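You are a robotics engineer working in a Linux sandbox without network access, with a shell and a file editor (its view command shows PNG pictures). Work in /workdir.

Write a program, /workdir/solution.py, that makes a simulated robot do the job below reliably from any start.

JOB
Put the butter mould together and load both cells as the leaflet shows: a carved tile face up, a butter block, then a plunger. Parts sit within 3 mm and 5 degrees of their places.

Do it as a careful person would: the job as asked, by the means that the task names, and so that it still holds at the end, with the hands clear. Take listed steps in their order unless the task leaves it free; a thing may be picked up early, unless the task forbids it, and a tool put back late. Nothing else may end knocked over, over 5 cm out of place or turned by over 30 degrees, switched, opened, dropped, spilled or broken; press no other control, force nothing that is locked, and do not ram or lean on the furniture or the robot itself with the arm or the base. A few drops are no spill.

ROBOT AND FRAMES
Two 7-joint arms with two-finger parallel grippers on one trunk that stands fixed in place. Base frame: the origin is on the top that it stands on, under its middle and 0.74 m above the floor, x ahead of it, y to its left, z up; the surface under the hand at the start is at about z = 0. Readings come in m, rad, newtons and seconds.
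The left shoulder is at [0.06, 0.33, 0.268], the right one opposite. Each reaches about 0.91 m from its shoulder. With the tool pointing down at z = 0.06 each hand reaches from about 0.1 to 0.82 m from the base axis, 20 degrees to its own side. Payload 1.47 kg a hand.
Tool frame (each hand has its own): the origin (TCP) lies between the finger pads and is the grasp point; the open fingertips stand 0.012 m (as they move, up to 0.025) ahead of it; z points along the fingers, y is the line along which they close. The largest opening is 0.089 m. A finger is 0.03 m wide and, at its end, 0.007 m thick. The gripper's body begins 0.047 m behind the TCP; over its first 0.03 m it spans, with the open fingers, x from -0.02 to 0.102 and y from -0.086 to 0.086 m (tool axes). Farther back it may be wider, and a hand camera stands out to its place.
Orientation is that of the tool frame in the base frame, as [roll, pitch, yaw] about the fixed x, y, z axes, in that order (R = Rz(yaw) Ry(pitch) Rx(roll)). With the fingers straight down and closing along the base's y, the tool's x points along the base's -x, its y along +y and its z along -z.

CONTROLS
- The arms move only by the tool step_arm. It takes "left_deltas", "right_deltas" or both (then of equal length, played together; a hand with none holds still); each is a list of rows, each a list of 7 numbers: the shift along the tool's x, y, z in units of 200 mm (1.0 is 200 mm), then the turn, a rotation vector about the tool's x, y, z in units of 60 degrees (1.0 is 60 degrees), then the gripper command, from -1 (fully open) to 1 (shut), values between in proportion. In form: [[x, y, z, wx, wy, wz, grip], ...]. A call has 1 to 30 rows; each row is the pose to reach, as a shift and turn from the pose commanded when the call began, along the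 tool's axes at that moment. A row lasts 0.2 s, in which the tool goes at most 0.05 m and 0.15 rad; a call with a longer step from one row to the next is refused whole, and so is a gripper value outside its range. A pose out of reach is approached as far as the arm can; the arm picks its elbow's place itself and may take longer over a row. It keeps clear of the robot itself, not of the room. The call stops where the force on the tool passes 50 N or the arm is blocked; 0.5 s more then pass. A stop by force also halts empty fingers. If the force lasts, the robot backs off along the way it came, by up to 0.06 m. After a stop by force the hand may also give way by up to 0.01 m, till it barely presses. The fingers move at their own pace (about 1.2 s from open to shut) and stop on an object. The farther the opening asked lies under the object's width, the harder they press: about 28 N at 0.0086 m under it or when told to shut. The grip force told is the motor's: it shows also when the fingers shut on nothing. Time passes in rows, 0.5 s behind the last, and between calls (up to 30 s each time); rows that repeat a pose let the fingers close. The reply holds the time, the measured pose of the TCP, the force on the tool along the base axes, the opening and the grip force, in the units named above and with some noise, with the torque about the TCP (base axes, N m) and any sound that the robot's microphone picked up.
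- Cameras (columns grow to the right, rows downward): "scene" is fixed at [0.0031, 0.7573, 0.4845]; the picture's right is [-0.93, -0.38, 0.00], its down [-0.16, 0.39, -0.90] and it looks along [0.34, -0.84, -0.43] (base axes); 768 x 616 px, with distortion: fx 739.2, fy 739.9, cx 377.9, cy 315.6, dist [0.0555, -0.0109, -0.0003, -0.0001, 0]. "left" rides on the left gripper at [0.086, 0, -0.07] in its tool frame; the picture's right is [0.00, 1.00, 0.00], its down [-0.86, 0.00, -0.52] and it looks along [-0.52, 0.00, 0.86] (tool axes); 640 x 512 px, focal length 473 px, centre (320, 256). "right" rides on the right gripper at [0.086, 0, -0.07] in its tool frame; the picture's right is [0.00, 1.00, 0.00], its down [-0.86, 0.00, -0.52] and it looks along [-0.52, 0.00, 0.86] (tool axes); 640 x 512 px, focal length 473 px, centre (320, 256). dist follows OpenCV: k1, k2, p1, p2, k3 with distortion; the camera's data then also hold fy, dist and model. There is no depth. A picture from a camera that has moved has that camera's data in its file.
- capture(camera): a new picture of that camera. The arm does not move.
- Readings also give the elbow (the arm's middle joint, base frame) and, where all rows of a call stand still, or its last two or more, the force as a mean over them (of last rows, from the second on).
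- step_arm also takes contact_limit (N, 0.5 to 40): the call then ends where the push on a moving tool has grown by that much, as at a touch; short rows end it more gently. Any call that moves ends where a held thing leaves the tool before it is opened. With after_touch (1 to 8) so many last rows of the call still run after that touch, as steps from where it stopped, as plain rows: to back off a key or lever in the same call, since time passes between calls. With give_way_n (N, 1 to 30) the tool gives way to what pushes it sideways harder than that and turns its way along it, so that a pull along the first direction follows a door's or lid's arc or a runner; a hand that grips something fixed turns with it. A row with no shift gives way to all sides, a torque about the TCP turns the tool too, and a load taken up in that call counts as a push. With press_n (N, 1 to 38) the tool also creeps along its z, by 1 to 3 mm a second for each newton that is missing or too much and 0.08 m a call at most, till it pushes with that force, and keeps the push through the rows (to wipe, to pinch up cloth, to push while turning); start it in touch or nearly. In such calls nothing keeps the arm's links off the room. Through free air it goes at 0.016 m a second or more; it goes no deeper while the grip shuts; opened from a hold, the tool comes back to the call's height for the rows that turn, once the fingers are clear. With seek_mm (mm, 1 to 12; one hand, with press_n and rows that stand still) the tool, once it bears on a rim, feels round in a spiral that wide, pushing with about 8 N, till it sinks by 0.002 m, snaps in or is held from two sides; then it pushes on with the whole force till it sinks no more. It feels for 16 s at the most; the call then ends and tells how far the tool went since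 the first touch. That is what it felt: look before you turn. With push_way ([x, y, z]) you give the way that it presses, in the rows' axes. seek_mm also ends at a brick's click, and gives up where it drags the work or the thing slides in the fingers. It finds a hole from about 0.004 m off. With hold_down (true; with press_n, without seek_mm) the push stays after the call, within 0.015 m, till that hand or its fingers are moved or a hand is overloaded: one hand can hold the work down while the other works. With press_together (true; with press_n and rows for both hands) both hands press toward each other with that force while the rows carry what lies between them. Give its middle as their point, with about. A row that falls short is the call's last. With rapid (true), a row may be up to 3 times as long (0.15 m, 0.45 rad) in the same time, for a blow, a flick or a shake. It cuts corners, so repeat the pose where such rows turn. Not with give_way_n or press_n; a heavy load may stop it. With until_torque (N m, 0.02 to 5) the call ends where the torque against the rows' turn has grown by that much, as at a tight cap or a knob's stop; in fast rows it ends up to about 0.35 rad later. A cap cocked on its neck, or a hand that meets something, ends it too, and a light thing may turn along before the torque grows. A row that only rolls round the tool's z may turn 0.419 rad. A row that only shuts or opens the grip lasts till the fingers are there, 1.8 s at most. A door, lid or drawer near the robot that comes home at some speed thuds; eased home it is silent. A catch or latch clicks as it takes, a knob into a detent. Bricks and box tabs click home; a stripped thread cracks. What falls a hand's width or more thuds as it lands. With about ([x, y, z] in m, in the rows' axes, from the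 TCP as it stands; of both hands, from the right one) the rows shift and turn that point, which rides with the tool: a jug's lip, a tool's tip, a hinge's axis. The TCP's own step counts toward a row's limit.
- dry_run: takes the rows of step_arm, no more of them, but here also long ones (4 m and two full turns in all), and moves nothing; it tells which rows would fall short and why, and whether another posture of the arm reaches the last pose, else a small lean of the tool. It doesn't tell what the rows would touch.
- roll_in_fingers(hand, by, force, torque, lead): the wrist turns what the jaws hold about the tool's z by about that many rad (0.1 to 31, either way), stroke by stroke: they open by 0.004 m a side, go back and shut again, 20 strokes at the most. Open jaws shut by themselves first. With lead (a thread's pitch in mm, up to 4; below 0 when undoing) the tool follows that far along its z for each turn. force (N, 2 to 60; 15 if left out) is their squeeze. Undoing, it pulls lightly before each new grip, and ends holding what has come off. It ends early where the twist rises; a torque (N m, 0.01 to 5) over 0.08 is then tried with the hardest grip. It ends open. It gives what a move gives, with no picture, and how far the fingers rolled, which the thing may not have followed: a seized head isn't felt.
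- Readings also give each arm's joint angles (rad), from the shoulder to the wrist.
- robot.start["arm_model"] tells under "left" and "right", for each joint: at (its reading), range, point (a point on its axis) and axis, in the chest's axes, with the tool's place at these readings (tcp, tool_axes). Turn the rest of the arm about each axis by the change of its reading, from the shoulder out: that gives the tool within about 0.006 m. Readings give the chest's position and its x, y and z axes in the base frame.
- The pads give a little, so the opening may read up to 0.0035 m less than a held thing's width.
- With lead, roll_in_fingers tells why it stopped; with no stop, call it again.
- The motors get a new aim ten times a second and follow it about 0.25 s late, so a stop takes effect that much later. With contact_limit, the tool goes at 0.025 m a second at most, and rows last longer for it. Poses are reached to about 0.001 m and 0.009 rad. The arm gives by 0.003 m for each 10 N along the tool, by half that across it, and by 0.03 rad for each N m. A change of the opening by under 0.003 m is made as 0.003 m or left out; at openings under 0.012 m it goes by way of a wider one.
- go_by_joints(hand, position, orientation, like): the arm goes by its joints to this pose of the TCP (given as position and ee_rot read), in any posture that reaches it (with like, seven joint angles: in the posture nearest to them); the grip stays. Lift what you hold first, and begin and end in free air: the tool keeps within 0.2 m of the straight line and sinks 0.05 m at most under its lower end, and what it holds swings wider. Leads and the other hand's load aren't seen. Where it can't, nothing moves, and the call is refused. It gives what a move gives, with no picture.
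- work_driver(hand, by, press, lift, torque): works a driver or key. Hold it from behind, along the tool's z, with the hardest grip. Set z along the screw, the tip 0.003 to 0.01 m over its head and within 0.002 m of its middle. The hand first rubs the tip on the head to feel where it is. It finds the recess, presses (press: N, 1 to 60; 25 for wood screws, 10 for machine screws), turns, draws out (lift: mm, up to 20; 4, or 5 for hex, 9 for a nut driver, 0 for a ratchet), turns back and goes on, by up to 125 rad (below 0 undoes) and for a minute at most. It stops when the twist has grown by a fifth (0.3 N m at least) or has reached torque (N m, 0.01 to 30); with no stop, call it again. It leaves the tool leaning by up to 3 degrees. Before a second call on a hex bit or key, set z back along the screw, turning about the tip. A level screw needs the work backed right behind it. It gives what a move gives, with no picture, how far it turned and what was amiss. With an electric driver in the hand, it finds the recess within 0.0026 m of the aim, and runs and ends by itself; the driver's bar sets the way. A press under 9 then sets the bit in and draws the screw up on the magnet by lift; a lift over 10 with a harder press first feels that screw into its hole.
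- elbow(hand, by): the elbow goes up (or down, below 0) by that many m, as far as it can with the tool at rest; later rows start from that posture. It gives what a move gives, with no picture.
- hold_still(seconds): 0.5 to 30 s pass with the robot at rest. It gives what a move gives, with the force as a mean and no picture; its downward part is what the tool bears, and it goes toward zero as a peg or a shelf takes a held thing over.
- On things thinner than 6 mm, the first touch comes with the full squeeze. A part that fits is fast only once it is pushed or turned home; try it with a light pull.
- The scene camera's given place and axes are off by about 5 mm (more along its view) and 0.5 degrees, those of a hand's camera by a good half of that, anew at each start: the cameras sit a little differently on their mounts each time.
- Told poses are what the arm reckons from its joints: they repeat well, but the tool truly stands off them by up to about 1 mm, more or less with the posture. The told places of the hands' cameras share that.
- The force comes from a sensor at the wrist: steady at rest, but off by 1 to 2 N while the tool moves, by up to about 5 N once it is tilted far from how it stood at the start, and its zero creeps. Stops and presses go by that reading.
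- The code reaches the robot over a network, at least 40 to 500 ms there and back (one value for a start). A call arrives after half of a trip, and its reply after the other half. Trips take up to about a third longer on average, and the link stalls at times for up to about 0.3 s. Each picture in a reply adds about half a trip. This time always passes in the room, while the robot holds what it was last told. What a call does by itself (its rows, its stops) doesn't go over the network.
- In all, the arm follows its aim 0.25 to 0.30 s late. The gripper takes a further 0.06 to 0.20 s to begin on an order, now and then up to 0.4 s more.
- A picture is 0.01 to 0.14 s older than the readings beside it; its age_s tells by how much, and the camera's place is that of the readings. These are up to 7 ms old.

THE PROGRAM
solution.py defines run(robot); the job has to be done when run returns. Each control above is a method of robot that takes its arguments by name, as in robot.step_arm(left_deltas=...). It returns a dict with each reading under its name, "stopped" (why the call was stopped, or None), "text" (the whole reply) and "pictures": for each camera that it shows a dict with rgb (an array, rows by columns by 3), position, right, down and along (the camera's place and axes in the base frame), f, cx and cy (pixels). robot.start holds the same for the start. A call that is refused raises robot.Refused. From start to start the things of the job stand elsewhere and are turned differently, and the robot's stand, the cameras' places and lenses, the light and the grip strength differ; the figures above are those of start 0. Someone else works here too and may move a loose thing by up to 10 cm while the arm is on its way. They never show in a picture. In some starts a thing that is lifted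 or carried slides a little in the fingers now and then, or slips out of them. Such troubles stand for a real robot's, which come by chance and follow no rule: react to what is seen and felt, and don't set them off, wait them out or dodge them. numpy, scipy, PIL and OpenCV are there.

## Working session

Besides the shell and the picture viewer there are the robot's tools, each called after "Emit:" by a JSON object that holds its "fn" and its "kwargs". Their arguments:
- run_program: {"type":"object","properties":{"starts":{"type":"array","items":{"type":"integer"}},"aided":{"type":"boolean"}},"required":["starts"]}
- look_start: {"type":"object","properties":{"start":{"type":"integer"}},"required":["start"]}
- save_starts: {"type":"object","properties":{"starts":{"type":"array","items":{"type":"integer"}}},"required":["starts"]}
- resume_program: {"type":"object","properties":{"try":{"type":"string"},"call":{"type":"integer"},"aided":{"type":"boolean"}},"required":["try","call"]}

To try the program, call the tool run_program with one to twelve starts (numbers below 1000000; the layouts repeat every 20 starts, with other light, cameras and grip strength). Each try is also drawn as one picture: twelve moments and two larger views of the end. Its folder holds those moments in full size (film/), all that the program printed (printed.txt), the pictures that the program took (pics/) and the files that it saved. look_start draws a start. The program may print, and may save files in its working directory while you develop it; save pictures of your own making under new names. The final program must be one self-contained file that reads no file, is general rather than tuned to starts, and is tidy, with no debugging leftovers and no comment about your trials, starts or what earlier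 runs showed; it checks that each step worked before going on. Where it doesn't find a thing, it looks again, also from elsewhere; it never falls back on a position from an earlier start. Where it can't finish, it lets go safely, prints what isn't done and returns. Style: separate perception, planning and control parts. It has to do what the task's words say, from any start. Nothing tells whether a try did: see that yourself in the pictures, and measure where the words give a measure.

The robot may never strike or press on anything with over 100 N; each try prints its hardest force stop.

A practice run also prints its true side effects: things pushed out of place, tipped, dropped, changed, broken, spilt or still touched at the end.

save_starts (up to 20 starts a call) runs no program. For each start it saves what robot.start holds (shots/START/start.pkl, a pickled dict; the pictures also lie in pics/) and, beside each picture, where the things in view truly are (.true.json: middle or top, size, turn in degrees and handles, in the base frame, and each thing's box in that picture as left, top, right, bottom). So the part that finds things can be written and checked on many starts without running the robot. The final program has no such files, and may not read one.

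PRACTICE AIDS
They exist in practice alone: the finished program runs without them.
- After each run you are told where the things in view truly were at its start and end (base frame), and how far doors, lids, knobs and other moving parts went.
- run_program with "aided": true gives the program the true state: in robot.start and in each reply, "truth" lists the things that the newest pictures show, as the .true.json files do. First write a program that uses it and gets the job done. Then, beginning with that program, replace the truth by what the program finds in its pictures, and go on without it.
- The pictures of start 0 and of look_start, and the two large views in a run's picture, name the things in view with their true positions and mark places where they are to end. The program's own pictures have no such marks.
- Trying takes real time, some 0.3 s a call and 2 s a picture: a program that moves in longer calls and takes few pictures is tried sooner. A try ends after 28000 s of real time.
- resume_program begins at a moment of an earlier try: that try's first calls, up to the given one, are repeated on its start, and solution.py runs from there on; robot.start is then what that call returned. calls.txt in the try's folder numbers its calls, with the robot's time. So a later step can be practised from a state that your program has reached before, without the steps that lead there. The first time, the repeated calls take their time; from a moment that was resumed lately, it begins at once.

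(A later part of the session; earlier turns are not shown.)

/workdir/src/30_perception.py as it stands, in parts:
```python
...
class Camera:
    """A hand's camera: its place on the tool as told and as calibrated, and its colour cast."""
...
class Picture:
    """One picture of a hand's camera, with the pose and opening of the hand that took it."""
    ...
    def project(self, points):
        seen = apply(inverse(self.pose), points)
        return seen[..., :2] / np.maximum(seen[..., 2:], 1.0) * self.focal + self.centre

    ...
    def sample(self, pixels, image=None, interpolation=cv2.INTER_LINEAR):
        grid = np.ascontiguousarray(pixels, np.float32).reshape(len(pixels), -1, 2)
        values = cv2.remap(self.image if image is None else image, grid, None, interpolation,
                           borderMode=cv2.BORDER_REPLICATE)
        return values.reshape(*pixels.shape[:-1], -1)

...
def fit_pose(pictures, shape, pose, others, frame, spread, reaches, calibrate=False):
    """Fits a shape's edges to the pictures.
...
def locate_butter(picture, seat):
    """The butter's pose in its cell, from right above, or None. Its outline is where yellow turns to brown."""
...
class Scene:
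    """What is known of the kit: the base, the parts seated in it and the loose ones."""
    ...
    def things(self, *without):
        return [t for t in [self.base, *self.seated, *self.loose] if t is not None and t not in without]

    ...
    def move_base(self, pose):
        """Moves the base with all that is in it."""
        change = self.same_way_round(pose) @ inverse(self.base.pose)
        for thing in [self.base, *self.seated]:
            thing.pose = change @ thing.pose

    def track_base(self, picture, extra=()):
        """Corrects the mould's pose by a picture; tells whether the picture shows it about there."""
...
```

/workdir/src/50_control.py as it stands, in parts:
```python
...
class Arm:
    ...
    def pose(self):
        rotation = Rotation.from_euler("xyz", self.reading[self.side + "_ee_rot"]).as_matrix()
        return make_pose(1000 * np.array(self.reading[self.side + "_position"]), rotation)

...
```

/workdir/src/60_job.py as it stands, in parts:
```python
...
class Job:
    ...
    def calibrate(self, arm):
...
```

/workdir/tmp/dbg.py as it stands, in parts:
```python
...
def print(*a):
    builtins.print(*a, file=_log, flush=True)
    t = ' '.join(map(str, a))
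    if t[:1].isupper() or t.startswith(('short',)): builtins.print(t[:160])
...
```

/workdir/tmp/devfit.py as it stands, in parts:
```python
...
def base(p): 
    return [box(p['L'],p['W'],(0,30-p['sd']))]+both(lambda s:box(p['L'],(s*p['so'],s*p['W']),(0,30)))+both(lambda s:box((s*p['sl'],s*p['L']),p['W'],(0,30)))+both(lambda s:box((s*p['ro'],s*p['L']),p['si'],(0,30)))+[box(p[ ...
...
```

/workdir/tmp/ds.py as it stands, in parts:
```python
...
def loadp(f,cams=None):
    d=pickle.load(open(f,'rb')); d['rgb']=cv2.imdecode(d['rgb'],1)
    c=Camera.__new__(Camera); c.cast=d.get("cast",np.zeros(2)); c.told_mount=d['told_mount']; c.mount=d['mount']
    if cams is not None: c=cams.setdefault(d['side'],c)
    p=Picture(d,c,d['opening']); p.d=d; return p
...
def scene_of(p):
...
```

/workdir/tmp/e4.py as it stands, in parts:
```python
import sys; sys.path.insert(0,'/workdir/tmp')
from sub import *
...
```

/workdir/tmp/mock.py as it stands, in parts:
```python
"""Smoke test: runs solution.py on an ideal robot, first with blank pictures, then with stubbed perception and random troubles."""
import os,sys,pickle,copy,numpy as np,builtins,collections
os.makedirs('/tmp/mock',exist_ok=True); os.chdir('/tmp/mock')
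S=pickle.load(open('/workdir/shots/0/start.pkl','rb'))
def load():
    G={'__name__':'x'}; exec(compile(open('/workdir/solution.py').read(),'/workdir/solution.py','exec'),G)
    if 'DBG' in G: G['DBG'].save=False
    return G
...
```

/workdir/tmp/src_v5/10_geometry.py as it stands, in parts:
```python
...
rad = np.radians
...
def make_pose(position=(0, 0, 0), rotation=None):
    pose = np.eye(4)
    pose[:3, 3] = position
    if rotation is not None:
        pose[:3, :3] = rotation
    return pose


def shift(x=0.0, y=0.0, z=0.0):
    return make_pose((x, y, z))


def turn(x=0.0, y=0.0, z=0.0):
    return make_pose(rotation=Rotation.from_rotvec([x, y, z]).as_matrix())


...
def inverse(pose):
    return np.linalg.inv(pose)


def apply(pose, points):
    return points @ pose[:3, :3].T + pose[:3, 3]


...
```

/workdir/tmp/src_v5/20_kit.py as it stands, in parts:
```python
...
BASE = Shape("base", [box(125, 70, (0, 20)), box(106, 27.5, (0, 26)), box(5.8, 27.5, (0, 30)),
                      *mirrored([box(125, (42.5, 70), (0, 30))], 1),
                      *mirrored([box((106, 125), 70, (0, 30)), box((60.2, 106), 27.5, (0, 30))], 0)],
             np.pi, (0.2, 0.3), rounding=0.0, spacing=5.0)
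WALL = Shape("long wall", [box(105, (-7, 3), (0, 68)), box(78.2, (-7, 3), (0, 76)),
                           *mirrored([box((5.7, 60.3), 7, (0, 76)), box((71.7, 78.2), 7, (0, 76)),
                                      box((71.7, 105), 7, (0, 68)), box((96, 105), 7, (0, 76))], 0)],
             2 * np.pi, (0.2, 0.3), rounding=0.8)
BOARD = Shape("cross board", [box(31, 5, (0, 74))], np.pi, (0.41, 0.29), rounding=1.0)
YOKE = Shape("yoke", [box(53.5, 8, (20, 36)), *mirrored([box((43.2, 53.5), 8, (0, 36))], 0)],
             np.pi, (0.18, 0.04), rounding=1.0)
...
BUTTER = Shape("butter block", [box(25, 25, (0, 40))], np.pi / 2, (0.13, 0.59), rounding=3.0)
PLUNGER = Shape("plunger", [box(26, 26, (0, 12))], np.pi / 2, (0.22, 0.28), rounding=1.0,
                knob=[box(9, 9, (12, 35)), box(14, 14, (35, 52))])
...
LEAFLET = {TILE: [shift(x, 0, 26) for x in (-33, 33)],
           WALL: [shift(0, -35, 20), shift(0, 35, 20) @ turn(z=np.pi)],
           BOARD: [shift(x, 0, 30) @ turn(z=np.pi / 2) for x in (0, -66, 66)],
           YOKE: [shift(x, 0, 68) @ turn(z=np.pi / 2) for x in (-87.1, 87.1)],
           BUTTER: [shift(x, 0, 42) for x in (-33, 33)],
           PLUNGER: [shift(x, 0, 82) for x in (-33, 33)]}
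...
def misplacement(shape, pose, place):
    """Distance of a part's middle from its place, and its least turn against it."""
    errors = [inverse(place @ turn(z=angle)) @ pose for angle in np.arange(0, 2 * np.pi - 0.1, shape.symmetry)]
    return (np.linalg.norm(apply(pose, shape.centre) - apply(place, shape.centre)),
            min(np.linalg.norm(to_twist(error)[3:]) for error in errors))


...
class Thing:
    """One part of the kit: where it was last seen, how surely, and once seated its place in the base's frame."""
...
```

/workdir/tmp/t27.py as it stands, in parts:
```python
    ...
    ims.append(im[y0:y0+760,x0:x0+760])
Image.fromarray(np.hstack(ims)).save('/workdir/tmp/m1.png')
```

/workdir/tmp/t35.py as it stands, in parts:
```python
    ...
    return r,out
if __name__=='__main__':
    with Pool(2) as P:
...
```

View /workdir/runs/036_start312/film.png

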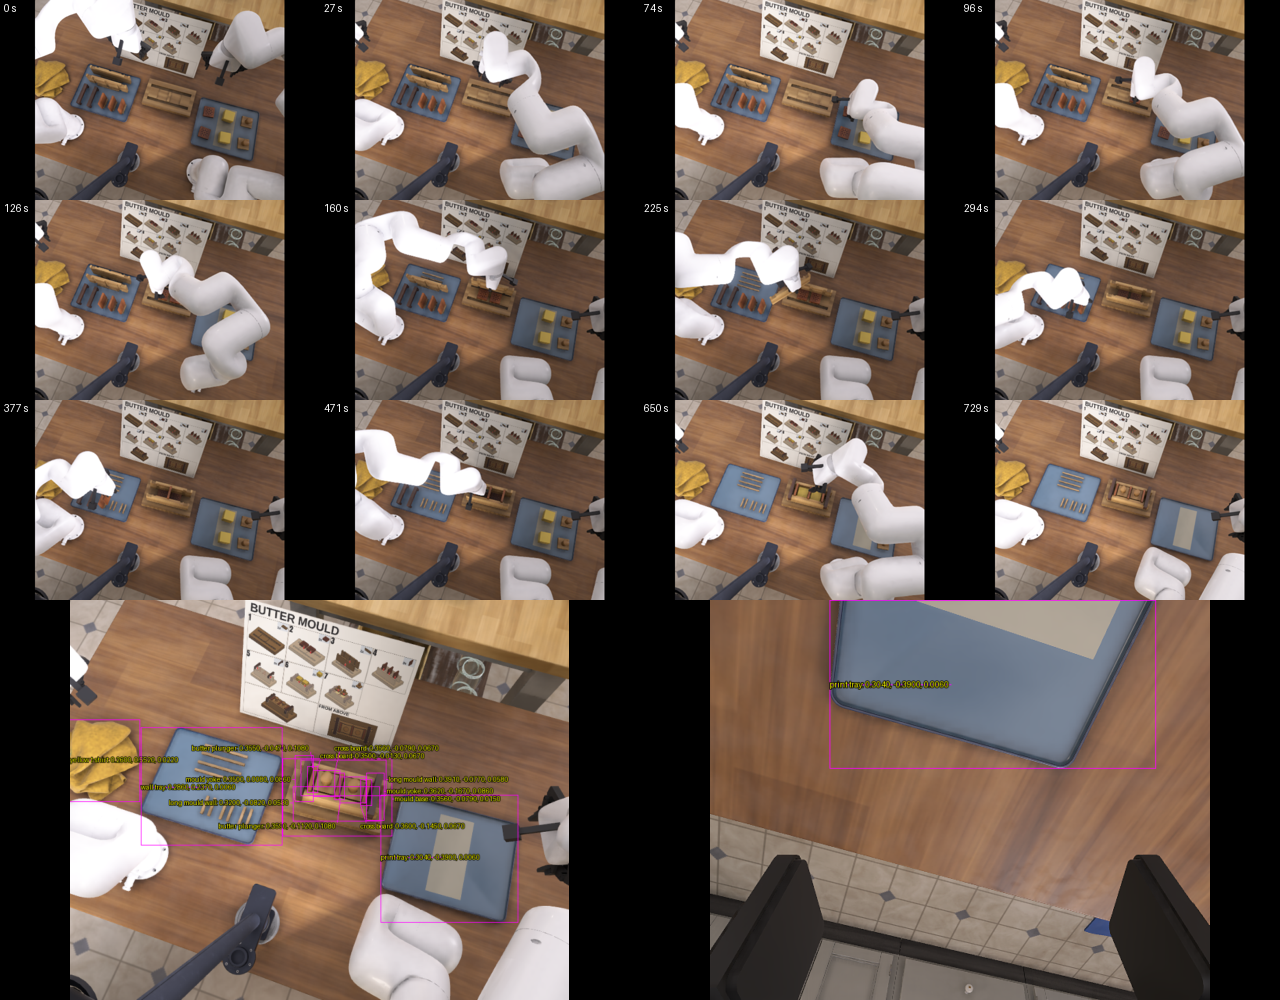

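```bash
cd /workdir; cat > tmp/meas036.py <<'E'
import numpy as np
D={
308:"B 377 34 15 -36;W 356 5 58 -36;W 398 62 58 144;C 323 73 67 144;C 431 -4 67 144;C 377 35 67 144;Y 306 85 86 144;Y 448 -17 86 144;T 404 16 34 -36;P 403 15 108 -36;T 351 54 34 -37;P 350 54 108 54",
309:"B 322 31 15 91;W 287 30 58 -89;W 358 31 58 91;C 320 97 67 91;C 323 -35 67 91;C 321 31 67 91;Y 320 118 86 91;Y 324 -57 86 92;T 323 -2 34 -88;P 322 -2 108 1;T 322 64 34 -89;P 321 64 108 2",
310:"B 289 68 15 156;W 274 36 58 -24;W 302 100 58 156;C 228 95 67 156;C 349 41 67 156;C 288 67 67 156;Y 208 103 86 156;Y 367 33 86 156;T 259 80 34 -25;P 257 81 108 -23;T 320 53 34 -23;P 317 55 108 66",
311:"B 224 73 15 -159;W 213 106 58 -159;W 238 40 58 21;C 288 96 67 -159;C 163 49 67 -159;C 226 72 67 -159;Y 308 104 86 -159;Y 145 43 86 -159;T 256 84 34 21;P 256 84 108 21;T 194 61 34 21;P 193 61 108 111",
312:"B 356 -79 15 -86;W 391 -77 58 94;W 320 -82 58 -86;C 350 -13 67 94;C 360 -145 67 -86;C 356 -79 67 -86;Y 350 8 86 94;Y 362 -167 86 94;P 359 -112 108 4;T 354 -46 34 4;P 355 -47 108 4",
313:"B 363 -74 15 46;W 337 -50 58 -134;W 387 -99 58 46;C 408 -26 67 -134;C 317 -122 67 46;C 363 -75 67 46;Y 422 -13 86 -134;Y 301 -137 86 -134;T 340 -98 34 -134;P 340 -98 108 -45;T 387 -51 34 -44;P 386 -51 108 -43",
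314:"B 359 -68 15 168;W 367 -34 58 168;W 352 -103 58 -12;C 294 -55 67 168;C 424 -83 67 168;C 359 -69 67 168;Y 274 -50 86 168;Y 445 -86 86 168;T 392 -74 34 -12;P 326 -61 108 78;T 327 -61 34 77;P 392 -75 108 78",
315:"B 406 -79 15 -87;W 372 -80 58 -87;W 441 -76 58 93;C 404 -11 67 93;C 411 -144 67 93;C 407 -78 67 -87;Y 402 9 86 93;Y 411 -165 86 93;T 409 -112 34 -87;P 409 -110 108 3;T 406 -45 34 2;P 404 -43 108 4",
316:"B 310 -144 15 -80;W 276 -151 58 -80;W 345 -139 58 100;C 300 -80 67 100;C 323 -211 67 -80;C 311 -145 67 -80;Y 296 -60 86 100;Y 326 -231 86 100;T 307 -111 34 10;P 305 -112 108 10;T 317 -176 34 10;P 316 -177 108 10",
317:"B 353 -63 15 -20;W 340 -96 58 -20;W 364 -29 58 160;C 289 -40 67 160;C 414 -86 67 -20;C 352 -63 67 -21;Y 270 -33 86 160;Y 433 -92 86 160;T 384 -72 34 -20;P 320 -51 108 70;T 322 -52 34 70;P 382 -73 108 70",
318:"B 347 -72 15 32;W 329 -42 58 -148;W 367 -101 58 32;C 404 -35 67 -148;C 291 -107 67 -148;C 348 -71 67 -147;Y 422 -25 86 -148;Y 275 -117 86 -148;T 320 -90 34 -147;P 320 -88 108 -58;T 376 -55 34 -58;P 376 -54 108 -58",
319:"B 402 -120 15 -178;W 400 -85 58 -178;W 402 -155 58 2;C 468 -118 67 2;C 335 -123 67 2;C 401 -121 67 2;Y 487 -118 86 -178;Y 313 -123 86 2;T 368 -121 34 -89;P 369 -122 108 -88;T 436 -119 34 -178;P 434 -120 108 -88"}
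PL={'W':[(0,-35,58,0),(0,35,58,180)],'C':[(x,0,67,0) for x in(0,-66,66)],'Y':[(x,0,86,0) for x in(-87,87)],'T':[(x,0,34,0) for x in(-33,33)],'P':[(x,0,108,0) for x in(-33,33)]}
SY=dict(W=360,C=180,Y=180,T=90,P=90)
for k,s in D.items():
    L=[(e[0],np.array(e[1:].split(),float)) for e in s.split(';')]; b=L[0][1]; a=np.radians(b[3]); R=np.array([[np.cos(a),np.sin(a)],[-np.sin(a),np.cos(a)]])
    out={}
    for n,v in L[1:]:
        p=np.r_[R@(v[:2]-b[:2]),v[2]]; q=min(PL[n],key=lambda q:np.linalg.norm(p-q[:3]))
        out.setdefault(n,[]).append((np.linalg.norm(p-q[:3]),abs((v[3]-b[3]-q[3]+SY[n]/2)%SY[n]-SY[n]/2)))
    print(k,' '.join(f"{n}x{len(v)} {max(d for d,_ in v):.1f}mm/{max(t for _,t in v):.0f}deg" for n,v in out.items()))
E
python3 tmp/meas036.py; ls runs/036_start312/pics | wc -l; cat runs/036_start312/pics/462_right.json; for s in 308 312 318; do grep -c capture runs/036_start$s/calls.txt; ls runs/036_start$s/pics | tr '\n' ' ' | sed 's/[0-9]*_[a-z]*.json //g'; echo; done
```

```text
308 Wx2 0.8mm/0deg Cx3 1.0mm/0deg Yx2 0.6mm/0deg Tx2 1.4mm/1deg Px2 0.8mm/0deg
309 Wx2 1.2mm/0deg Cx3 1.0mm/0deg Yx2 1.1mm/1deg Tx2 0.6mm/1deg Px2 0.6mm/1deg
310 Wx2 1.2mm/0deg Cx3 1.4mm/0deg Yx2 1.6mm/0deg Tx2 1.8mm/1deg Px2 2.2mm/1deg
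311 Wx2 1.6mm/0deg Cx3 2.5mm/0deg Yx2 2.8mm/0deg Tx2 1.5mm/0deg Px2 1.5mm/0deg
312 Wx2 1.2mm/0deg Cx3 1.4mm/0deg Yx2 1.2mm/0deg Px2 1.6mm/0deg Tx1 0.3mm/0deg
313 Wx2 1.4mm/0deg Cx3 1.0mm/0deg Yx2 2.1mm/0deg Tx2 1.3mm/0deg Px2 0.7mm/1deg
314 Wx2 0.8mm/0deg Cx3 1.4mm/0deg Yx2 0.9mm/0deg Tx2 1.1mm/1deg Px2 0.7mm/0deg
315 Wx2 1.3mm/0deg Cx3 2.5mm/0deg Yx2 1.2mm/0deg Tx2 2.0mm/1deg Px2 3.1mm/1deg
316 Wx2 1.2mm/0deg Cx3 2.5mm/0deg Yx2 2.0mm/0deg Tx2 2.8mm/0deg Px2 0.9mm/0deg
317 Wx2 1.5mm/0deg Cx3 2.0mm/1deg Yx2 1.9mm/0deg Tx2 2.3mm/0deg Px2 2.4mm/0deg
318 Wx2 1.6mm/0deg Cx3 2.3mm/1deg Yx2 2.1mm/0deg Tx2 1.1mm/1deg Px2 1.8mm/0deg
319 Wx2 1.2mm/0deg Cx3 1.4mm/0deg Yx2 2.2mm/0deg Tx2 1.0mm/1deg Px2 1.5mm/0deg
166
{"position": [0.3591, -0.0763, 0.3658], "right": [0.9387, 0.3449, 0.0024], "down": [0.3449, -0.9386, -0.0104], "along": [-0.0014, 0.0106, -0.9999], "f": 473.2, "cx": 320.0, "cy": 256.0, "age_s": 0.107}85
000_left.png 000_right.png 000_scene.png 002_left.png 005_left.png 007_left.png 011_right.png 014_right.png 016_right.png 019_right.png 021_right.png 024_right.png 026_right.png 030_left.png 033_left.png 035_left.png 038_left.png 045_right.png 049_right.png 052_right.png 058_right.png 065_right.png 071_right.png 074_right.png 078_right.png 083_right.png 089_right.png 094_left.png 097_left.png 104_left.png 120_left.png 136_left.png 156_left.png 167_left.png 170_left.png 173_left.png 180_left.png 198_left.png 201_left.png 204_left.png 211_left.png 219_left.png 222_left.png 226_left.png 232_left.png 248_left.png 252_left.png 255_left.png 261_left.png 269_left.png 272_left.png 276_left.png 282_left.png 297_left.png 300_left.png 303_left.png 310_left.png 318_left.png 324_right.png 327_right.png 333_right.png 344_right.png 347_right.png 353_right.png 362_right.png 372_right.png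 374_right.png 377_right.png 380_right.png 386_right.png 392_right.png 398_right.png 405_right.png 407_right.png 410_right.png 412_right.png 415_right.png 417_right.png 419_right.png 421_right.png 424_right.png 431_right.png 438_right.png 442_right.png 445_right.png 453_right.png 460_right.png 463_right.png 
80
000_left.png 000_right.png 000_scene.png 002_left.png 005_left.png 007_left.png 011_right.png 014_right.png 016_right.png 019_right.png 021_right.png 024_right.png 026_right.png 030_left.png 033_left.png 035_left.png 038_left.png 044_right.png 047_right.png 051_right.png 056_right.png 062_right.png 068_right.png 071_right.png 075_right.png 080_right.png 086_right.png 093_left.png 097_left.png 106_left.png 119_left.png 126_left.png 140_left.png 144_left.png 148_left.png 156_left.png 160_left.png 171_left.png 189_left.png 192_left.png 195_left.png 199_left.png 205_left.png 216_left.png 222_left.png 238_left.png 242_left.png 245_left.png 252_left.png 264_left.png 268_left.png 271_left.png 279_left.png 283_left.png 289_left.png 301_left.png 306_left.png 309_left.png 317_left.png 323_left.png 332_left.png 337_left.png 340_left.png 347_left.png 359_left.png 364_right.png 367_right.png 374_right.png 382_right.png 385_right.png 391_right.png 400_right.png 409_right.png 412_right.png 416_right.png 419_right.png 425_right.png 437_right.png 440_right.png 443_right.png 449_right.png 459_right.png 462_right.png 
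74
000_left.png 000_right.png 000_scene.png 002_left.png 005_left.png 007_left.png 011_right.png 014_right.png 016_right.png 019_right.png 021_right.png 024_right.png 026_right.png 030_left.png 033_left.png 035_left.png 038_left.png 044_right.png 047_right.png 051_right.png 062_right.png 064_right.png 066_right.png 069_right.png 075_right.png 079_right.png 083_right.png 088_right.png 094_right.png 099_left.png 102_left.png 109_left.png 116_left.png 120_left.png 123_left.png 130_left.png 152_left.png 163_left.png 168_left.png 171_left.png 178_left.png 188_left.png 191_left.png 194_left.png 201_left.png 207_left.png 221_left.png 224_left.png 227_left.png 234_left.png 242_left.png 245_left.png 248_left.png 255_left.png 263_left.png 266_left.png 270_left.png 276_left.png 287_left.png 292_right.png 295_right.png 302_right.png 313_right.png 316_right.png 322_right.png 331_right.png 340_right.png 342_right.png 347_right.png 350_right.png 356_right.png 363_right.png 367_right.png 370_right.png 376_right.png 386_right.png 389_right.png 
```

```bash
cd /workdir; cat > tmp/meas_pics.py <<'E'
import sys,json,re; sys.path.insert(0,'/workdir/tmp')
import ds; from ds import *
ds.print=lambda *a:None
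from multiprocessing import Pool
import io,contextlib
with contextlib.redirect_stdout(io.StringIO()):
    G={}; exec(open('/workdir/tmp/meas%s.py'%sys.argv[1]).read(),G)
S=pickle.load(open('/workdir/shots/0/start.pkl','rb'))
tool=make_pose(1000*np.array(S['right_position']),Rotation.from_euler('xyz',S['right_ee_rot']).as_matrix())
def pic(f,cam):
    d=json.load(open(f[:-3]+'json')); d['rgb']=np.array(Image.open(f).convert('RGB')); p=Picture(d,cam,88.0); p.d=d; p.f=f; return p
def mould(k,cam,p,full=True):
    b=np.array(G['D'][k].split(';')[0][1:].split(),float); s=Scene(); s.base=Thing(BASE,shift(b[0],b[1])@turn(z=rad(b[3])))
    for sh,pls in LEAFLET.items():
        if sh is not PLUNGER or full: s.seated+=[Thing(sh,s.base.pose@pl,pl) for pl in pls]
    s.track_base(p)
    f=fit_pose([p],BASE,s.base.pose,s.seated,s.base.pose,[2,2,.5,rad(.03),rad(.03),rad(1)],(4,3,2,2)); s.move_base(f.pose); return s,f
def one(k):
    r=f'/workdir/runs/{sys.argv[1]}_start{k}'; F=sorted(glob.glob(r+'/pics/*_right.png')); cam=Camera(S['pictures']['right'],tool)
    assert calibrate([pic(f,cam) for f in F[4:8]]) is not None
    p=pic(F[-1],cam); s,f=mould(k,cam,p); out=[f'{k} base {f.support:.2f}/{f.count}']
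    for sh in (WALL,BOARD,YOKE,PLUNGER):
        o=[]
        for t in s.seated:
            if t.shape is sh:
                g=fit_pose([p],sh,t.pose,s.things(t),t.pose,[2,2,.3,rad(.3),rad(.3),rad(3)],(7,5,3,2,2)); d,a=misplacement(sh,g.pose,s.base.pose@t.place); o.append(f'{d:.1f}')
        out.append(sh.name[-5:]+' '+','.join(o))
    last={}; shown=None
    for fn in F[::-1][1:26]:
        d=json.load(open(fn[:-3]+'json'))
        if abs(d['position'][2]-.325)<.012 and d['along'][2]<-.99:
            q=pic(fn,cam); s2,_=mould(k,cam,q,False); j=int(np.argmin([np.linalg.norm((s2.base.pose@pl)[:2,3]-q.pose[:2,3]) for pl in LEAFLET[BUTTER]]))
            seat=s2.base.pose@LEAFLET[BUTTER][j]; pose=locate_butter(q,seat)
            if j not in last and pose is not None: last[j]=misplacement(BUTTER,pose,seat); shown=shown or q
    out.append('butter '+','.join(f'{d:.1f}/{np.degrees(a):.0f}' for d,a in last.values()))
    tiles=None
    for fn in sorted(glob.glob(r+'/pics/*_left.png'))[8:]:
        pass
    def crop(p,s,z):
        u,v=np.meshgrid(np.arange(-120,120,.6),np.arange(-62,62,.6)); P=apply(s.base.pose,np.dstack([u,-v,np.full_like(u,z)])); return p.sample(p.project(P),p.d['rgb'].astype(np.float32)).clip(0,255).astype(np.uint8)
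    return ' | '.join(out),np.hstack([crop(shown,s,90),crop(p,s,96)])
if __name__=='__main__':
    with Pool(2) as P: R=P.map(one,list(G['D']))
    for t,_ in R: print(t)
    I=[cv2.putText(im.copy(),t[:3],(4,18),0,.6,(255,255,255),2) for t,im in R]; I+=[I[0]*0]*(len(I)%2)
    Image.fromarray(np.vstack([np.hstack(I[i:i+2]) for i in range(0,len(I),2)])).save('/workdir/tmp/m1.png')
E
python3 tmp/meas_pics.py 036
```

```text
308 base 0.90/142 |  wall 0.3,0.5 | board 0.3,0.5,0.9 | yoke 0.6,0.5 | unger 1.2,0.4 | butter 1.0/1,0.4/1
309 base 0.87/131 |  wall 1.1,1.1 | board 0.8,0.8,1.1 | yoke 1.4,0.3 | unger 1.4,0.3 | butter 0.0/0,0.5/0
310 base 0.90/131 |  wall 0.9,1.0 | board 0.6,0.4,1.0 | yoke 1.4,1.8 | unger 2.3,1.8 | butter 1.5/0,2.4/0
311 base 0.89/130 |  wall 1.0,1.1 | board 1.0,1.5,0.7 | yoke 1.9,1.9 | unger 0.9,0.8 | butter 1.3/0,1.1/0
312 base 0.98/130 |  wall 0.8,0.8 | board 0.2,0.6,0.1 | yoke 0.4,1.6 | unger 1.1,1.5 | butter 1.1/0,1.1/0
313 base 0.95/135 |  wall 1.0,1.0 | board 0.7,0.8,1.1 | yoke 1.2,1.5 | unger 1.0,0.6 | butter 0.9/1,1.5/0
314 base 0.98/130 |  wall 0.4,0.4 | board 0.4,0.1,0.7 | yoke 1.0,0.2 | unger 0.7,1.0 | butter 0.6/0,1.0/1
315 base 0.99/130 |  wall 0.9,1.0 | board 0.4,1.6,0.6 | yoke 1.0,0.2 | unger 0.2,1.3 | butter 0.5/0,0.7/0
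316 base 0.85/131 |  wall 1.1,1.1 | board 0.6,1.0,1.7 | yoke 1.0,1.4 | unger 0.3,0.4 | butter 0.8/0,0.8/0
317 base 0.91/131 |  wall 0.8,1.0 | board 1.0,1.4,0.6 | yoke 1.2,1.5 | unger 1.1,1.9 | butter 1.6/1,1.8/1
318 base 0.96/120 |  wall 1.0,1.1 | board 1.1,0.9,1.7 | yoke 2.2,2.0 | unger 1.6,0.7 | butter 2.0/3,1.2/0
319 base 0.94/139 |  wall 1.1,1.2 | board 0.5,0.5,1.6 | yoke 2.0,1.8 | unger 0.8,1.0 | butter 1.5/0,0.7/1
```

View /workdir/tmp/m1.png

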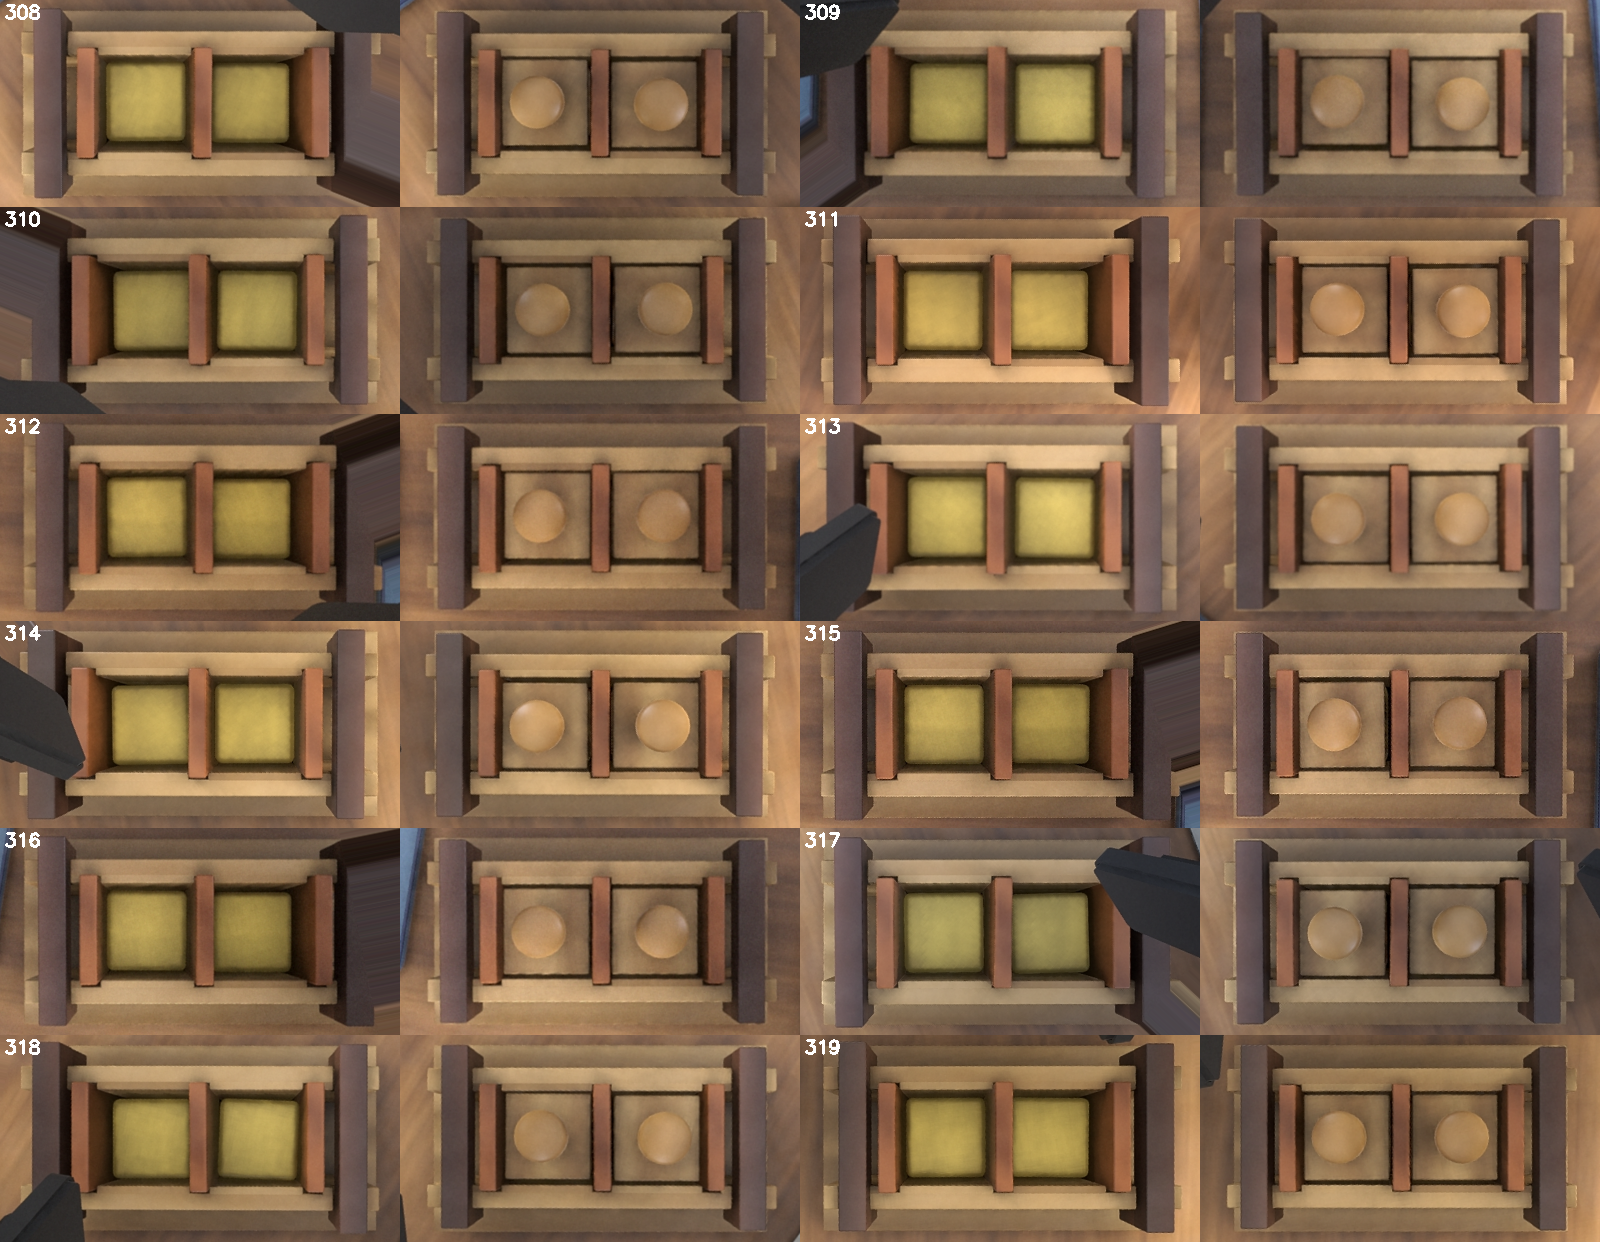

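```bash
cd /workdir; cat > tmp/t37.py <<'E'
import sys; sys.argv=['x','036']; exec(open('/workdir/tmp/meas_pics.py').read().split("def one(k)")[0])
def knob(p,seat):
    ang=np.arange(0,2*np.pi,2*np.pi/72); ring=np.c_[np.cos(ang),np.sin(ang),0*ang]
    g=np.arange(-4.5,4.51,.15); C=np.stack(np.meshgrid(g,g,[38.]),-1).reshape(-1,1,3); best=[]
    for r in (13.6,14,14.4):
        a,b=(p.sample(p.project(apply(seat,C+ring*(r+e)))) for e in(-.5,.5)); sc=np.sqrt(np.linalg.norm(a-b,axis=2)).mean(1); k=sc.argmax(); best.append((sc[k].round(2),r,C[k,0,:2].round(2).tolist(),np.median(sc).round(2)))
    return max(best)
def one(k):
    r=f'/workdir/runs/036_start{k}'; F=sorted(glob.glob(r+'/pics/*_right.png')); cam=Camera(S['pictures']['right'],tool)
    calibrate([pic(f,cam) for f in F[4:8]]); p=pic(F[-1],cam); s,f=mould(k,cam,p); B=s.base.pose.copy()
    out=[]
    for t in s.seated:
        if t.shape is PLUNGER: sc,r,c,m=knob(p,B@t.place); out.append(f'{c} |{np.hypot(*c):.1f}| r{r} {sc:.1f}/{m:.1f}')
    L=[(e[0],np.array(e[1:].split(),float)) for e in G['D'][k].split(';')]; b=L[0][1]; R=turn(z=-rad(b[3]))[:2,:2]
    tr=sorted((R@(v[:2]-b[:2])).tolist() for n,v in L if n=='P'); tr=(np.array(tr)-[[-33,0],[33,0]]).round(1).tolist()
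    s.track_base(p)
    return k,out,'truth',tr,'frame',tw(inverse(B)@s.base.pose)[:3].tolist()
with Pool(2) as P:
    for o in P.map(one,list(G['D'])): print(*o)
E
python3 tmp/t37.py; grep -A14 "^plunger" runs/032_start2{20,24,35}/log.txt | cut -d/ -f2- | cut -c1-170 | grep -v "stopped\|settled\|shut\|let go"
```

```text
308 ['[-2.4, 0.3] |2.4| r13.6 5.3/2.7', '[0.15, -0.3] |0.3| r14.4 5.2/2.5'] truth [[-0.6, 0.3], [-0.8, -0.1]] frame [-0.03, -0.0, 0.58]
309 ['[-1.5, 1.65] |2.2| r14.4 4.1/2.2', '[1.05, 0.15] |1.1| r14.4 4.7/2.7'] truth [[0.0, 0.6], [0.0, 0.4]] frame [-0.51, 0.06, 0.8]
310 ['[1.8, 0.3] |1.8| r14.4 4.9/2.6', '[3.45, 1.2] |3.7| r14 5.1/2.2'] truth [[2.1, 0.5], [1.5, 1.1]] frame [0.83, 0.34, 0.15]
311 ['[-1.5, 0.6] |1.6| r14.4 5.5/2.7', '[2.25, -0.45] |2.3| r14 5.9/2.7'] truth [[-0.8, 1.2], [0.2, 0.1]] frame [-1.21, 0.15, 0.22]
312 ['[-0.45, 1.2] |1.3| r14.4 4.9/2.7', '[1.35, 1.2] |1.8| r14.4 4.4/2.4'] truth [[1.0, 1.2], [0.1, 0.7]] frame [0.27, 0.06, 0.55]
313 ['[-2.1, -0.45] |2.1| r13.6 4.7/2.4', '[-0.3, -0.6] |0.7| r14 4.4/2.8'] truth [[-0.2, -0.1], [-0.5, -0.6]] frame [-0.89, 0.08, -0.12]
314 ['[-1.35, -0.6] |1.5| r14.4 5.5/2.9', '[2.1, -0.75] |2.2| r14 6.0/2.8'] truth [[-0.7, -0.0], [0.7, 0.0]] frame [-0.05, 0.16, 0.31]
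315 ['[-3.6, 0.0] |3.6| r14.4 5.8/2.7', '[-0.75, 0.6] |1.0| r14.4 5.3/2.7'] truth [[-3.1, -0.1], [-1.9, 1.4]] frame [-0.61, 0.22, 0.61]
316 ['[-1.05, -0.75] |1.3| r14 4.7/2.5', '[0.6, 0.15] |0.6| r14.4 5.5/2.7'] truth [[0.6, 0.6], [0.5, 0.2]] frame [0.93, 0.14, 0.37]
317 ['[-4.05, -0.6] |4.1| r14 5.7/2.2', '[-1.35, 0.45] |1.4| r14.4 5.3/2.7'] truth [[-2.1, -0.0], [-2.3, 0.5]] frame [-0.96, -0.14, 0.3]
318 ['[-0.75, 1.8] |1.9| r13.6 5.0/2.4', '[1.2, 0.45] |1.3| r14 4.9/2.6'] truth [[1.6, 0.7], [1.1, -0.1]] frame [1.2, 0.56, 0.07]
319 ['[0.6, 1.05] |1.2| r14 5.1/2.7', '[1.5, 0.75] |1.7| r14 5.4/2.4'] truth [[1.0, 1.1], [0.0, 0.8]] frame [0.98, 0.39, 0.01]
032_start220/log.txt:plunger right at 566.4 picture 66 cost 0.5 lean 0 wrist 160 r 379 width 28 True
032_start220/log.txt-   hover [ 0.43 -1.19  0.66  0.    0.   -0.09] [1.0] 41
032_start220/log.txt-   down [0.45 0.01 0.27 0.   0.   0.03] [1.0] 35
032_start220/log.txt-   held tight [ 0.07 -0.45  0.01  0.32 -0.    0.19] 0.94 0.93 39 *
032_start220/log.txt-   base [ 0.67  0.26  0.05  0.01 -0.    0.12] 0.85 191
032_start220/log.txt-   down to [-0.22 -0.28 -0.23  0.23  0.29 -0.13] [-0.2 -0.1 -0.5] [0.02, -0.05, 0.03]
032_start220/log.txt-   base [ 0.05  0.24  0.31 -0.    0.    0.13] 0.92 263
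032_start220/log.txt-   check [-0.46  0.16 -1.04  0.07 -0.03 -0.2 ] 1.0 27 1.2 0.2
032_start220/log.txt:plunger right at 601.6 picture 70 cost 0.5 lean 0 wrist 147 r 279 width 28 True
032_start220/log.txt-   hover [0.71 0.2  1.84 0.   0.   0.11] [1.0] 43
032_start220/log.txt-   down [-0.   -0.35  0.01  0.    0.    0.13] [1.0] 35
032_start220/log.txt-   held tight [ 0.05 -0.51 -0.02  0.44 -0.01 -0.21] 0.98 0.97 39 *
032_start220/log.txt-   base [-0.19 -0.06 -0.36 -0.    0.01 -0.13] 0.7 308
032_start220/log.txt-   down to [-1.12  0.82  0.15 -0.28  0.01  0.15] [-0.1  0.  -0.4] [0.0, -0.02, 0.02]
032_start220/log.txt-   base [-0.23 -0.25 -0.11  0.   -0.    0.09] 0.7 383
032_start220/log.txt-   check [-1.03  0.32 -0.68 -0.17  0.19  0.04] 1.0 27 1.2 0.3
032_start220/log.txt-   base [-0.44  0.01 -0.04 -0.   -0.   -0.24] 0.71 597
032_start220/log.txt-   check [ 0.17 -0.67 -0.02 -0.5  -0.08  0.24] 0.0 0 0.6 0.6
032_start220/log.txt-   check [ 0.  0.  0. -0. -0.  0.] 0.0 0 0.0 0.0
032_start220/log.txt-   check [-0.1  -0.27 -0.15 -0.06  0.57  0.39] 0.94 101 0.3 0.6
032_start220/log.txt-   check [ 0.27 -0.13 -0.31 -0.37 -0.18  0.04] 0.93 109 0.5 0.2
--
032_start224/log.txt:plunger right at 656.2 picture 73 cost 0.5 lean 0 wrist 153 r 336 width 28 True
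032_start224/log.txt-   hover [-0.13  1.15  0.91  0.    0.   -0.08] [1.0] 41
032_start224/log.txt-   down [ 0.16  0.18  0.1   0.    0.   -0.01] [1.0] 33
032_start224/log.txt-   held tight [ 0.04 -0.43  0.29  0.34  0.02  0.02] 0.97 0.94 39 *
032_start224/log.txt-   base [0.52 0.17 0.61 0.01 0.01 0.14] 0.81 193
032_start224/log.txt-   down to [-0.16  0.32  0.04  0.13 -0.13 -0.06] [-0.4 -0.6 -0.4] [0.1, -0.05, 0.01]
032_start224/log.txt-   base [ 0.23 -0.48  0.36  0.    0.    0.03] 0.87 255
032_start224/log.txt-   check [-0.48  0.72 -1.52  0.18  0.17 -0.26] 1.0 27 1.7 0.4
032_start224/log.txt:plunger right at 694.7 picture 77 cost 0.4 lean 0 wrist 136 r 243 width 28 True
032_start224/log.txt-   hover [ 0.47  2.29  1.07  0.    0.   -0.01] [1.0] 41
032_start224/log.txt-   down [ 0.33 -0.05  0.22 -0.    0.    0.03] [1.0] 34
032_start224/log.txt-   held tight [-0.41 -0.5   1.52  0.38 -0.04  0.03] 1.0 1.0 39 *
032_start224/log.txt-   base [-0.63  0.07 -0.26 -0.01  0.01 -0.26] 0.85 318
032_start224/log.txt-   down to [-0.75  0.2  -1.16 -0.1  -0.19 -0.02] [-0.4 -0.6 -0.7] [0.09, -0.05, 0.01]
032_start224/log.txt-   base [-0.12  0.43 -0.32 -0.   -0.01 -0.18] 0.82 410
032_start224/log.txt-   check [-0.18  0.17 -0.81  0.21  0.12  0.34] 1.0 27 0.8 0.4
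032_start224/log.txt-   base [ 0.02 -0.42 -0.26  0.    0.    0.19] 0.8 609
032_start224/log.txt-   check [ 0.1   0.85 -0.02 -0.67  0.01  0.7 ] 1.0 15 0.9 1.0
032_start224/log.txt-   check [ 0.  0.  0. -0.  0. -0.] 0.0 0 0.0 0.0
032_start224/log.txt-   check [-0.08 -1.36 -0.24 -0.59  0.11  0.2 ] 0.9 121 1.2 0.5
032_start224/log.txt-   check [-0.01 -0.4   0.2  -0.13 -0.46  0.04] 0.82 114 0.5 0.5
--
032_start235/log.txt:plunger right at 616.8 picture 72 cost 0.2 lean 0 wrist 155 r 390 width 28 True
032_start235/log.txt-   hover [-0.38  0.44  0.74  0.    0.    0.13] [1.0] 41
032_start235/log.txt-   down [-0.13  0.14  0.14  0.    0.   -0.02] [1.0] 27
032_start235/log.txt-   held tight [-0.54  0.38  1.27 -0.28 -0.11 -0.12] 0.87 0.88 38 *
032_start235/log.txt-   base [-0.24 -0.09  0.09 -0.    0.   -0.  ] 0.92 194
032_start235/log.txt-   down to [ 0.56  0.85 -0.77  0.1  -0.01  0.04] [0.4 0.1 0.1] [-0.01, 0.05, -0.02]
032_start235/log.txt-   base [ 0.28  0.04 -0.23  0.   -0.    0.15] 0.94 259
032_start235/log.txt-   check [ 1.02  1.59 -1.25  0.05 -0.16  0.31] 1.0 19 2.2 0.4
032_start235/log.txt:plunger right at 654.9 picture 76 cost 0.1 lean 0 wrist 141 r 294 width 28 True
032_start235/log.txt-   hover [ 0.02  0.8   1.14  0.    0.   -0.18] [0.98] 43
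032_start235/log.txt-   down [-0.02 -0.05 -0.09  0.    0.   -0.12] [1.0] 27
032_start235/log.txt-   held tight [-0.1   0.15 -0.08 -0.06 -0.03  0.06] 0.91 0.85 38 *
032_start235/log.txt-   base [-0.1  -0.04 -0.04  0.01 -0.   -0.09] 0.79 301
032_start235/log.txt-   down to [ 0.02  0.04 -0.72 -0.09  0.03 -0.15] [0.2 0.2 0.6] [-0.03, 0.03, -0.01]
032_start235/log.txt-   base [ 0.1   0.03  0.24 -0.    0.   -0.02] 0.85 403
032_start235/log.txt-   check [ 0.41  0.34 -0.46 -0.03 -0.04 -0.15] 1.0 27 0.7 0.2
032_start235/log.txt-   base [-0.15  0.08 -0.01 -0.01 -0.    0.01] 0.9 604
032_start235/log.txt-   check [ 0. -0.  0.  0. -0.  0.] 0.0 0 0.0 0.0
032_start235/log.txt-   check [-0.7  -0.05 -0.11 -0.02 -1.03 -0.09] 0.0 0 0.9 1.0
032_start235/log.txt-   check [-0.94 -1.07 -0.67 -0.58  0.32 -0.12] 0.94 104 1.1 0.7
032_start235/log.txt-   check [ 0.92 -0.24 -0.59  0.05 -0.26  0.16] 0.91 103 0.9 0.3
```

```bash
cd /workdir; cat > tmp/t38.py <<'E'
import sys; sys.path.insert(0,'/workdir/tmp')
import ds; from ds import *
ds.print=lambda *a:None
from multiprocessing import Pool
ZK=46.
def knob(p,seat):
    ang=np.arange(0,2*np.pi,2*np.pi/72); ring=np.c_[np.cos(ang),np.sin(ang),0*ang]
    g=np.arange(-4.5,4.51,.15); C=np.stack(np.meshgrid(g,g,[ZK]),-1).reshape(-1,1,3); best=[]
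    for r in (13.2,13.6,14):
        a,b=(p.sample(p.project(apply(seat,C+ring*(r+e)))) for e in(-.5,.5)); sc=np.sqrt(np.linalg.norm(a-b,axis=2)).mean(1); k=sc.argmax(); best.append((sc[k].round(2),r,C[k,0,:2].tolist()))
    return np.array(max(best)[2])
vec=lambda l,k=1:np.array(l.split('[')[k].split(']')[0].split(),float)
def one(r):
    F=sorted(glob.glob(r+'/p*.pkl')); p=loadp(F[-1]); s=scene_of(p)
    if len(s.seated)<13: return []
    s.track_base(p); M=s.base.pose.copy()
    f=fit_pose([p],BASE,M,s.seated,M,[2,2,.5,rad(.03),rad(.03),rad(1)],(4,3,2,2)); B=f.pose; out=[]
    L=open(r+'/log.txt').read().split('\n'); downs=[];on=False
    for l in L:
        if ' picture ' in l: on=l.startswith('plunger')
        if on and 'down to' in l: last=vec(l)
        if on and 'let go' in l: downs.append(last); on=False
    prev=None;k=0
    for fn in F[-25:]:
        d=pickle.load(open(fn,'rb'))
        if prev and d['tag']=='check' and prev[1]['load'] and prev[1]['load'][0]=='plunger' and not d['load']:
            q=loadp(fn); sq=scene_of(q); t=sq.seated[-1]; c=knob(p,B@t.place)
            o=prev[1]; tool=loadp(prev[0]).tool; sx=np.sign((inverse(B)@tool)[0,0])
            aim=apply(inverse(B@t.place),t.pose[:3,3]); dn=(inverse(B)@t.pose)[:3,:3]@downs[k][:3]; k+=1
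            out.append((int(r[-3:]),t.place[0,3],sx,*c,*(inverse(B)@M)[:2,3],*aim,*dn))
        prev=(fn,d)
    return out
if __name__=='__main__':
    with Pool(2) as P: R=np.array([o for out in P.map(one,sorted(glob.glob('runs/03[25]_*'))) for o in out])
    print('run place toolx | knob x y | frame x y | aim x y z | down x y z'); print(R.round(1)); np.save('tmp/t38.npy',R)
    e=R[:,3]-R[:,7]-R[:,10]; print('rms knob',np.sqrt((R[:,3:5]**2).mean(0)),'residual x (tool dir)',(e*R[:,2]).mean(),(e*R[:,2]).std(),'outward',(R[:,3]*np.sign(R[:,1])).mean())
    print('aim-frame (tool dir)',((R[:,7]-R[:,5])*R[:,2]).mean(),(R[:,7]-R[:,5]).std(),'down',R[:,10].std(),(R[:,10]*R[:,2]).mean())
    print(np.linalg.lstsq(np.c_[R[:,5],R[:,7]-R[:,5],R[:,10],R[:,2],R[:,2]*R[:,9],R[:,2]*R[:,12]],R[:,3],rcond=None)[:2])
E
python3 tmp/t38.py
```

```text
multiprocessing.pool.RemoteTraceback: 
"""
Traceback (most recent call last):
  File "/workdir/tmp/t38.py", line 29, in one
    aim=apply(inverse(B@t.place),t.pose[:3,3]); dn=(inverse(B)@t.pose)[:3,:3]@downs[k][:3]; k+=1
                                                                              ~~~~~^^^
IndexError: list index out of range
"""

The above exception was the direct cause of the following exception:

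Traceback (most recent call last):
  File "/workdir/tmp/t38.py", line 34, in <module>
    with Pool(2) as P: R=np.array([o for out in P.map(one,sorted(glob.glob('runs/03[25]_*'))) for o in out])
                                                ~~~~~^^^^^^^^^^^^^^^^^^^^^^^^^^^^^^^^^^^^^^^^
IndexError: list index out of range
```

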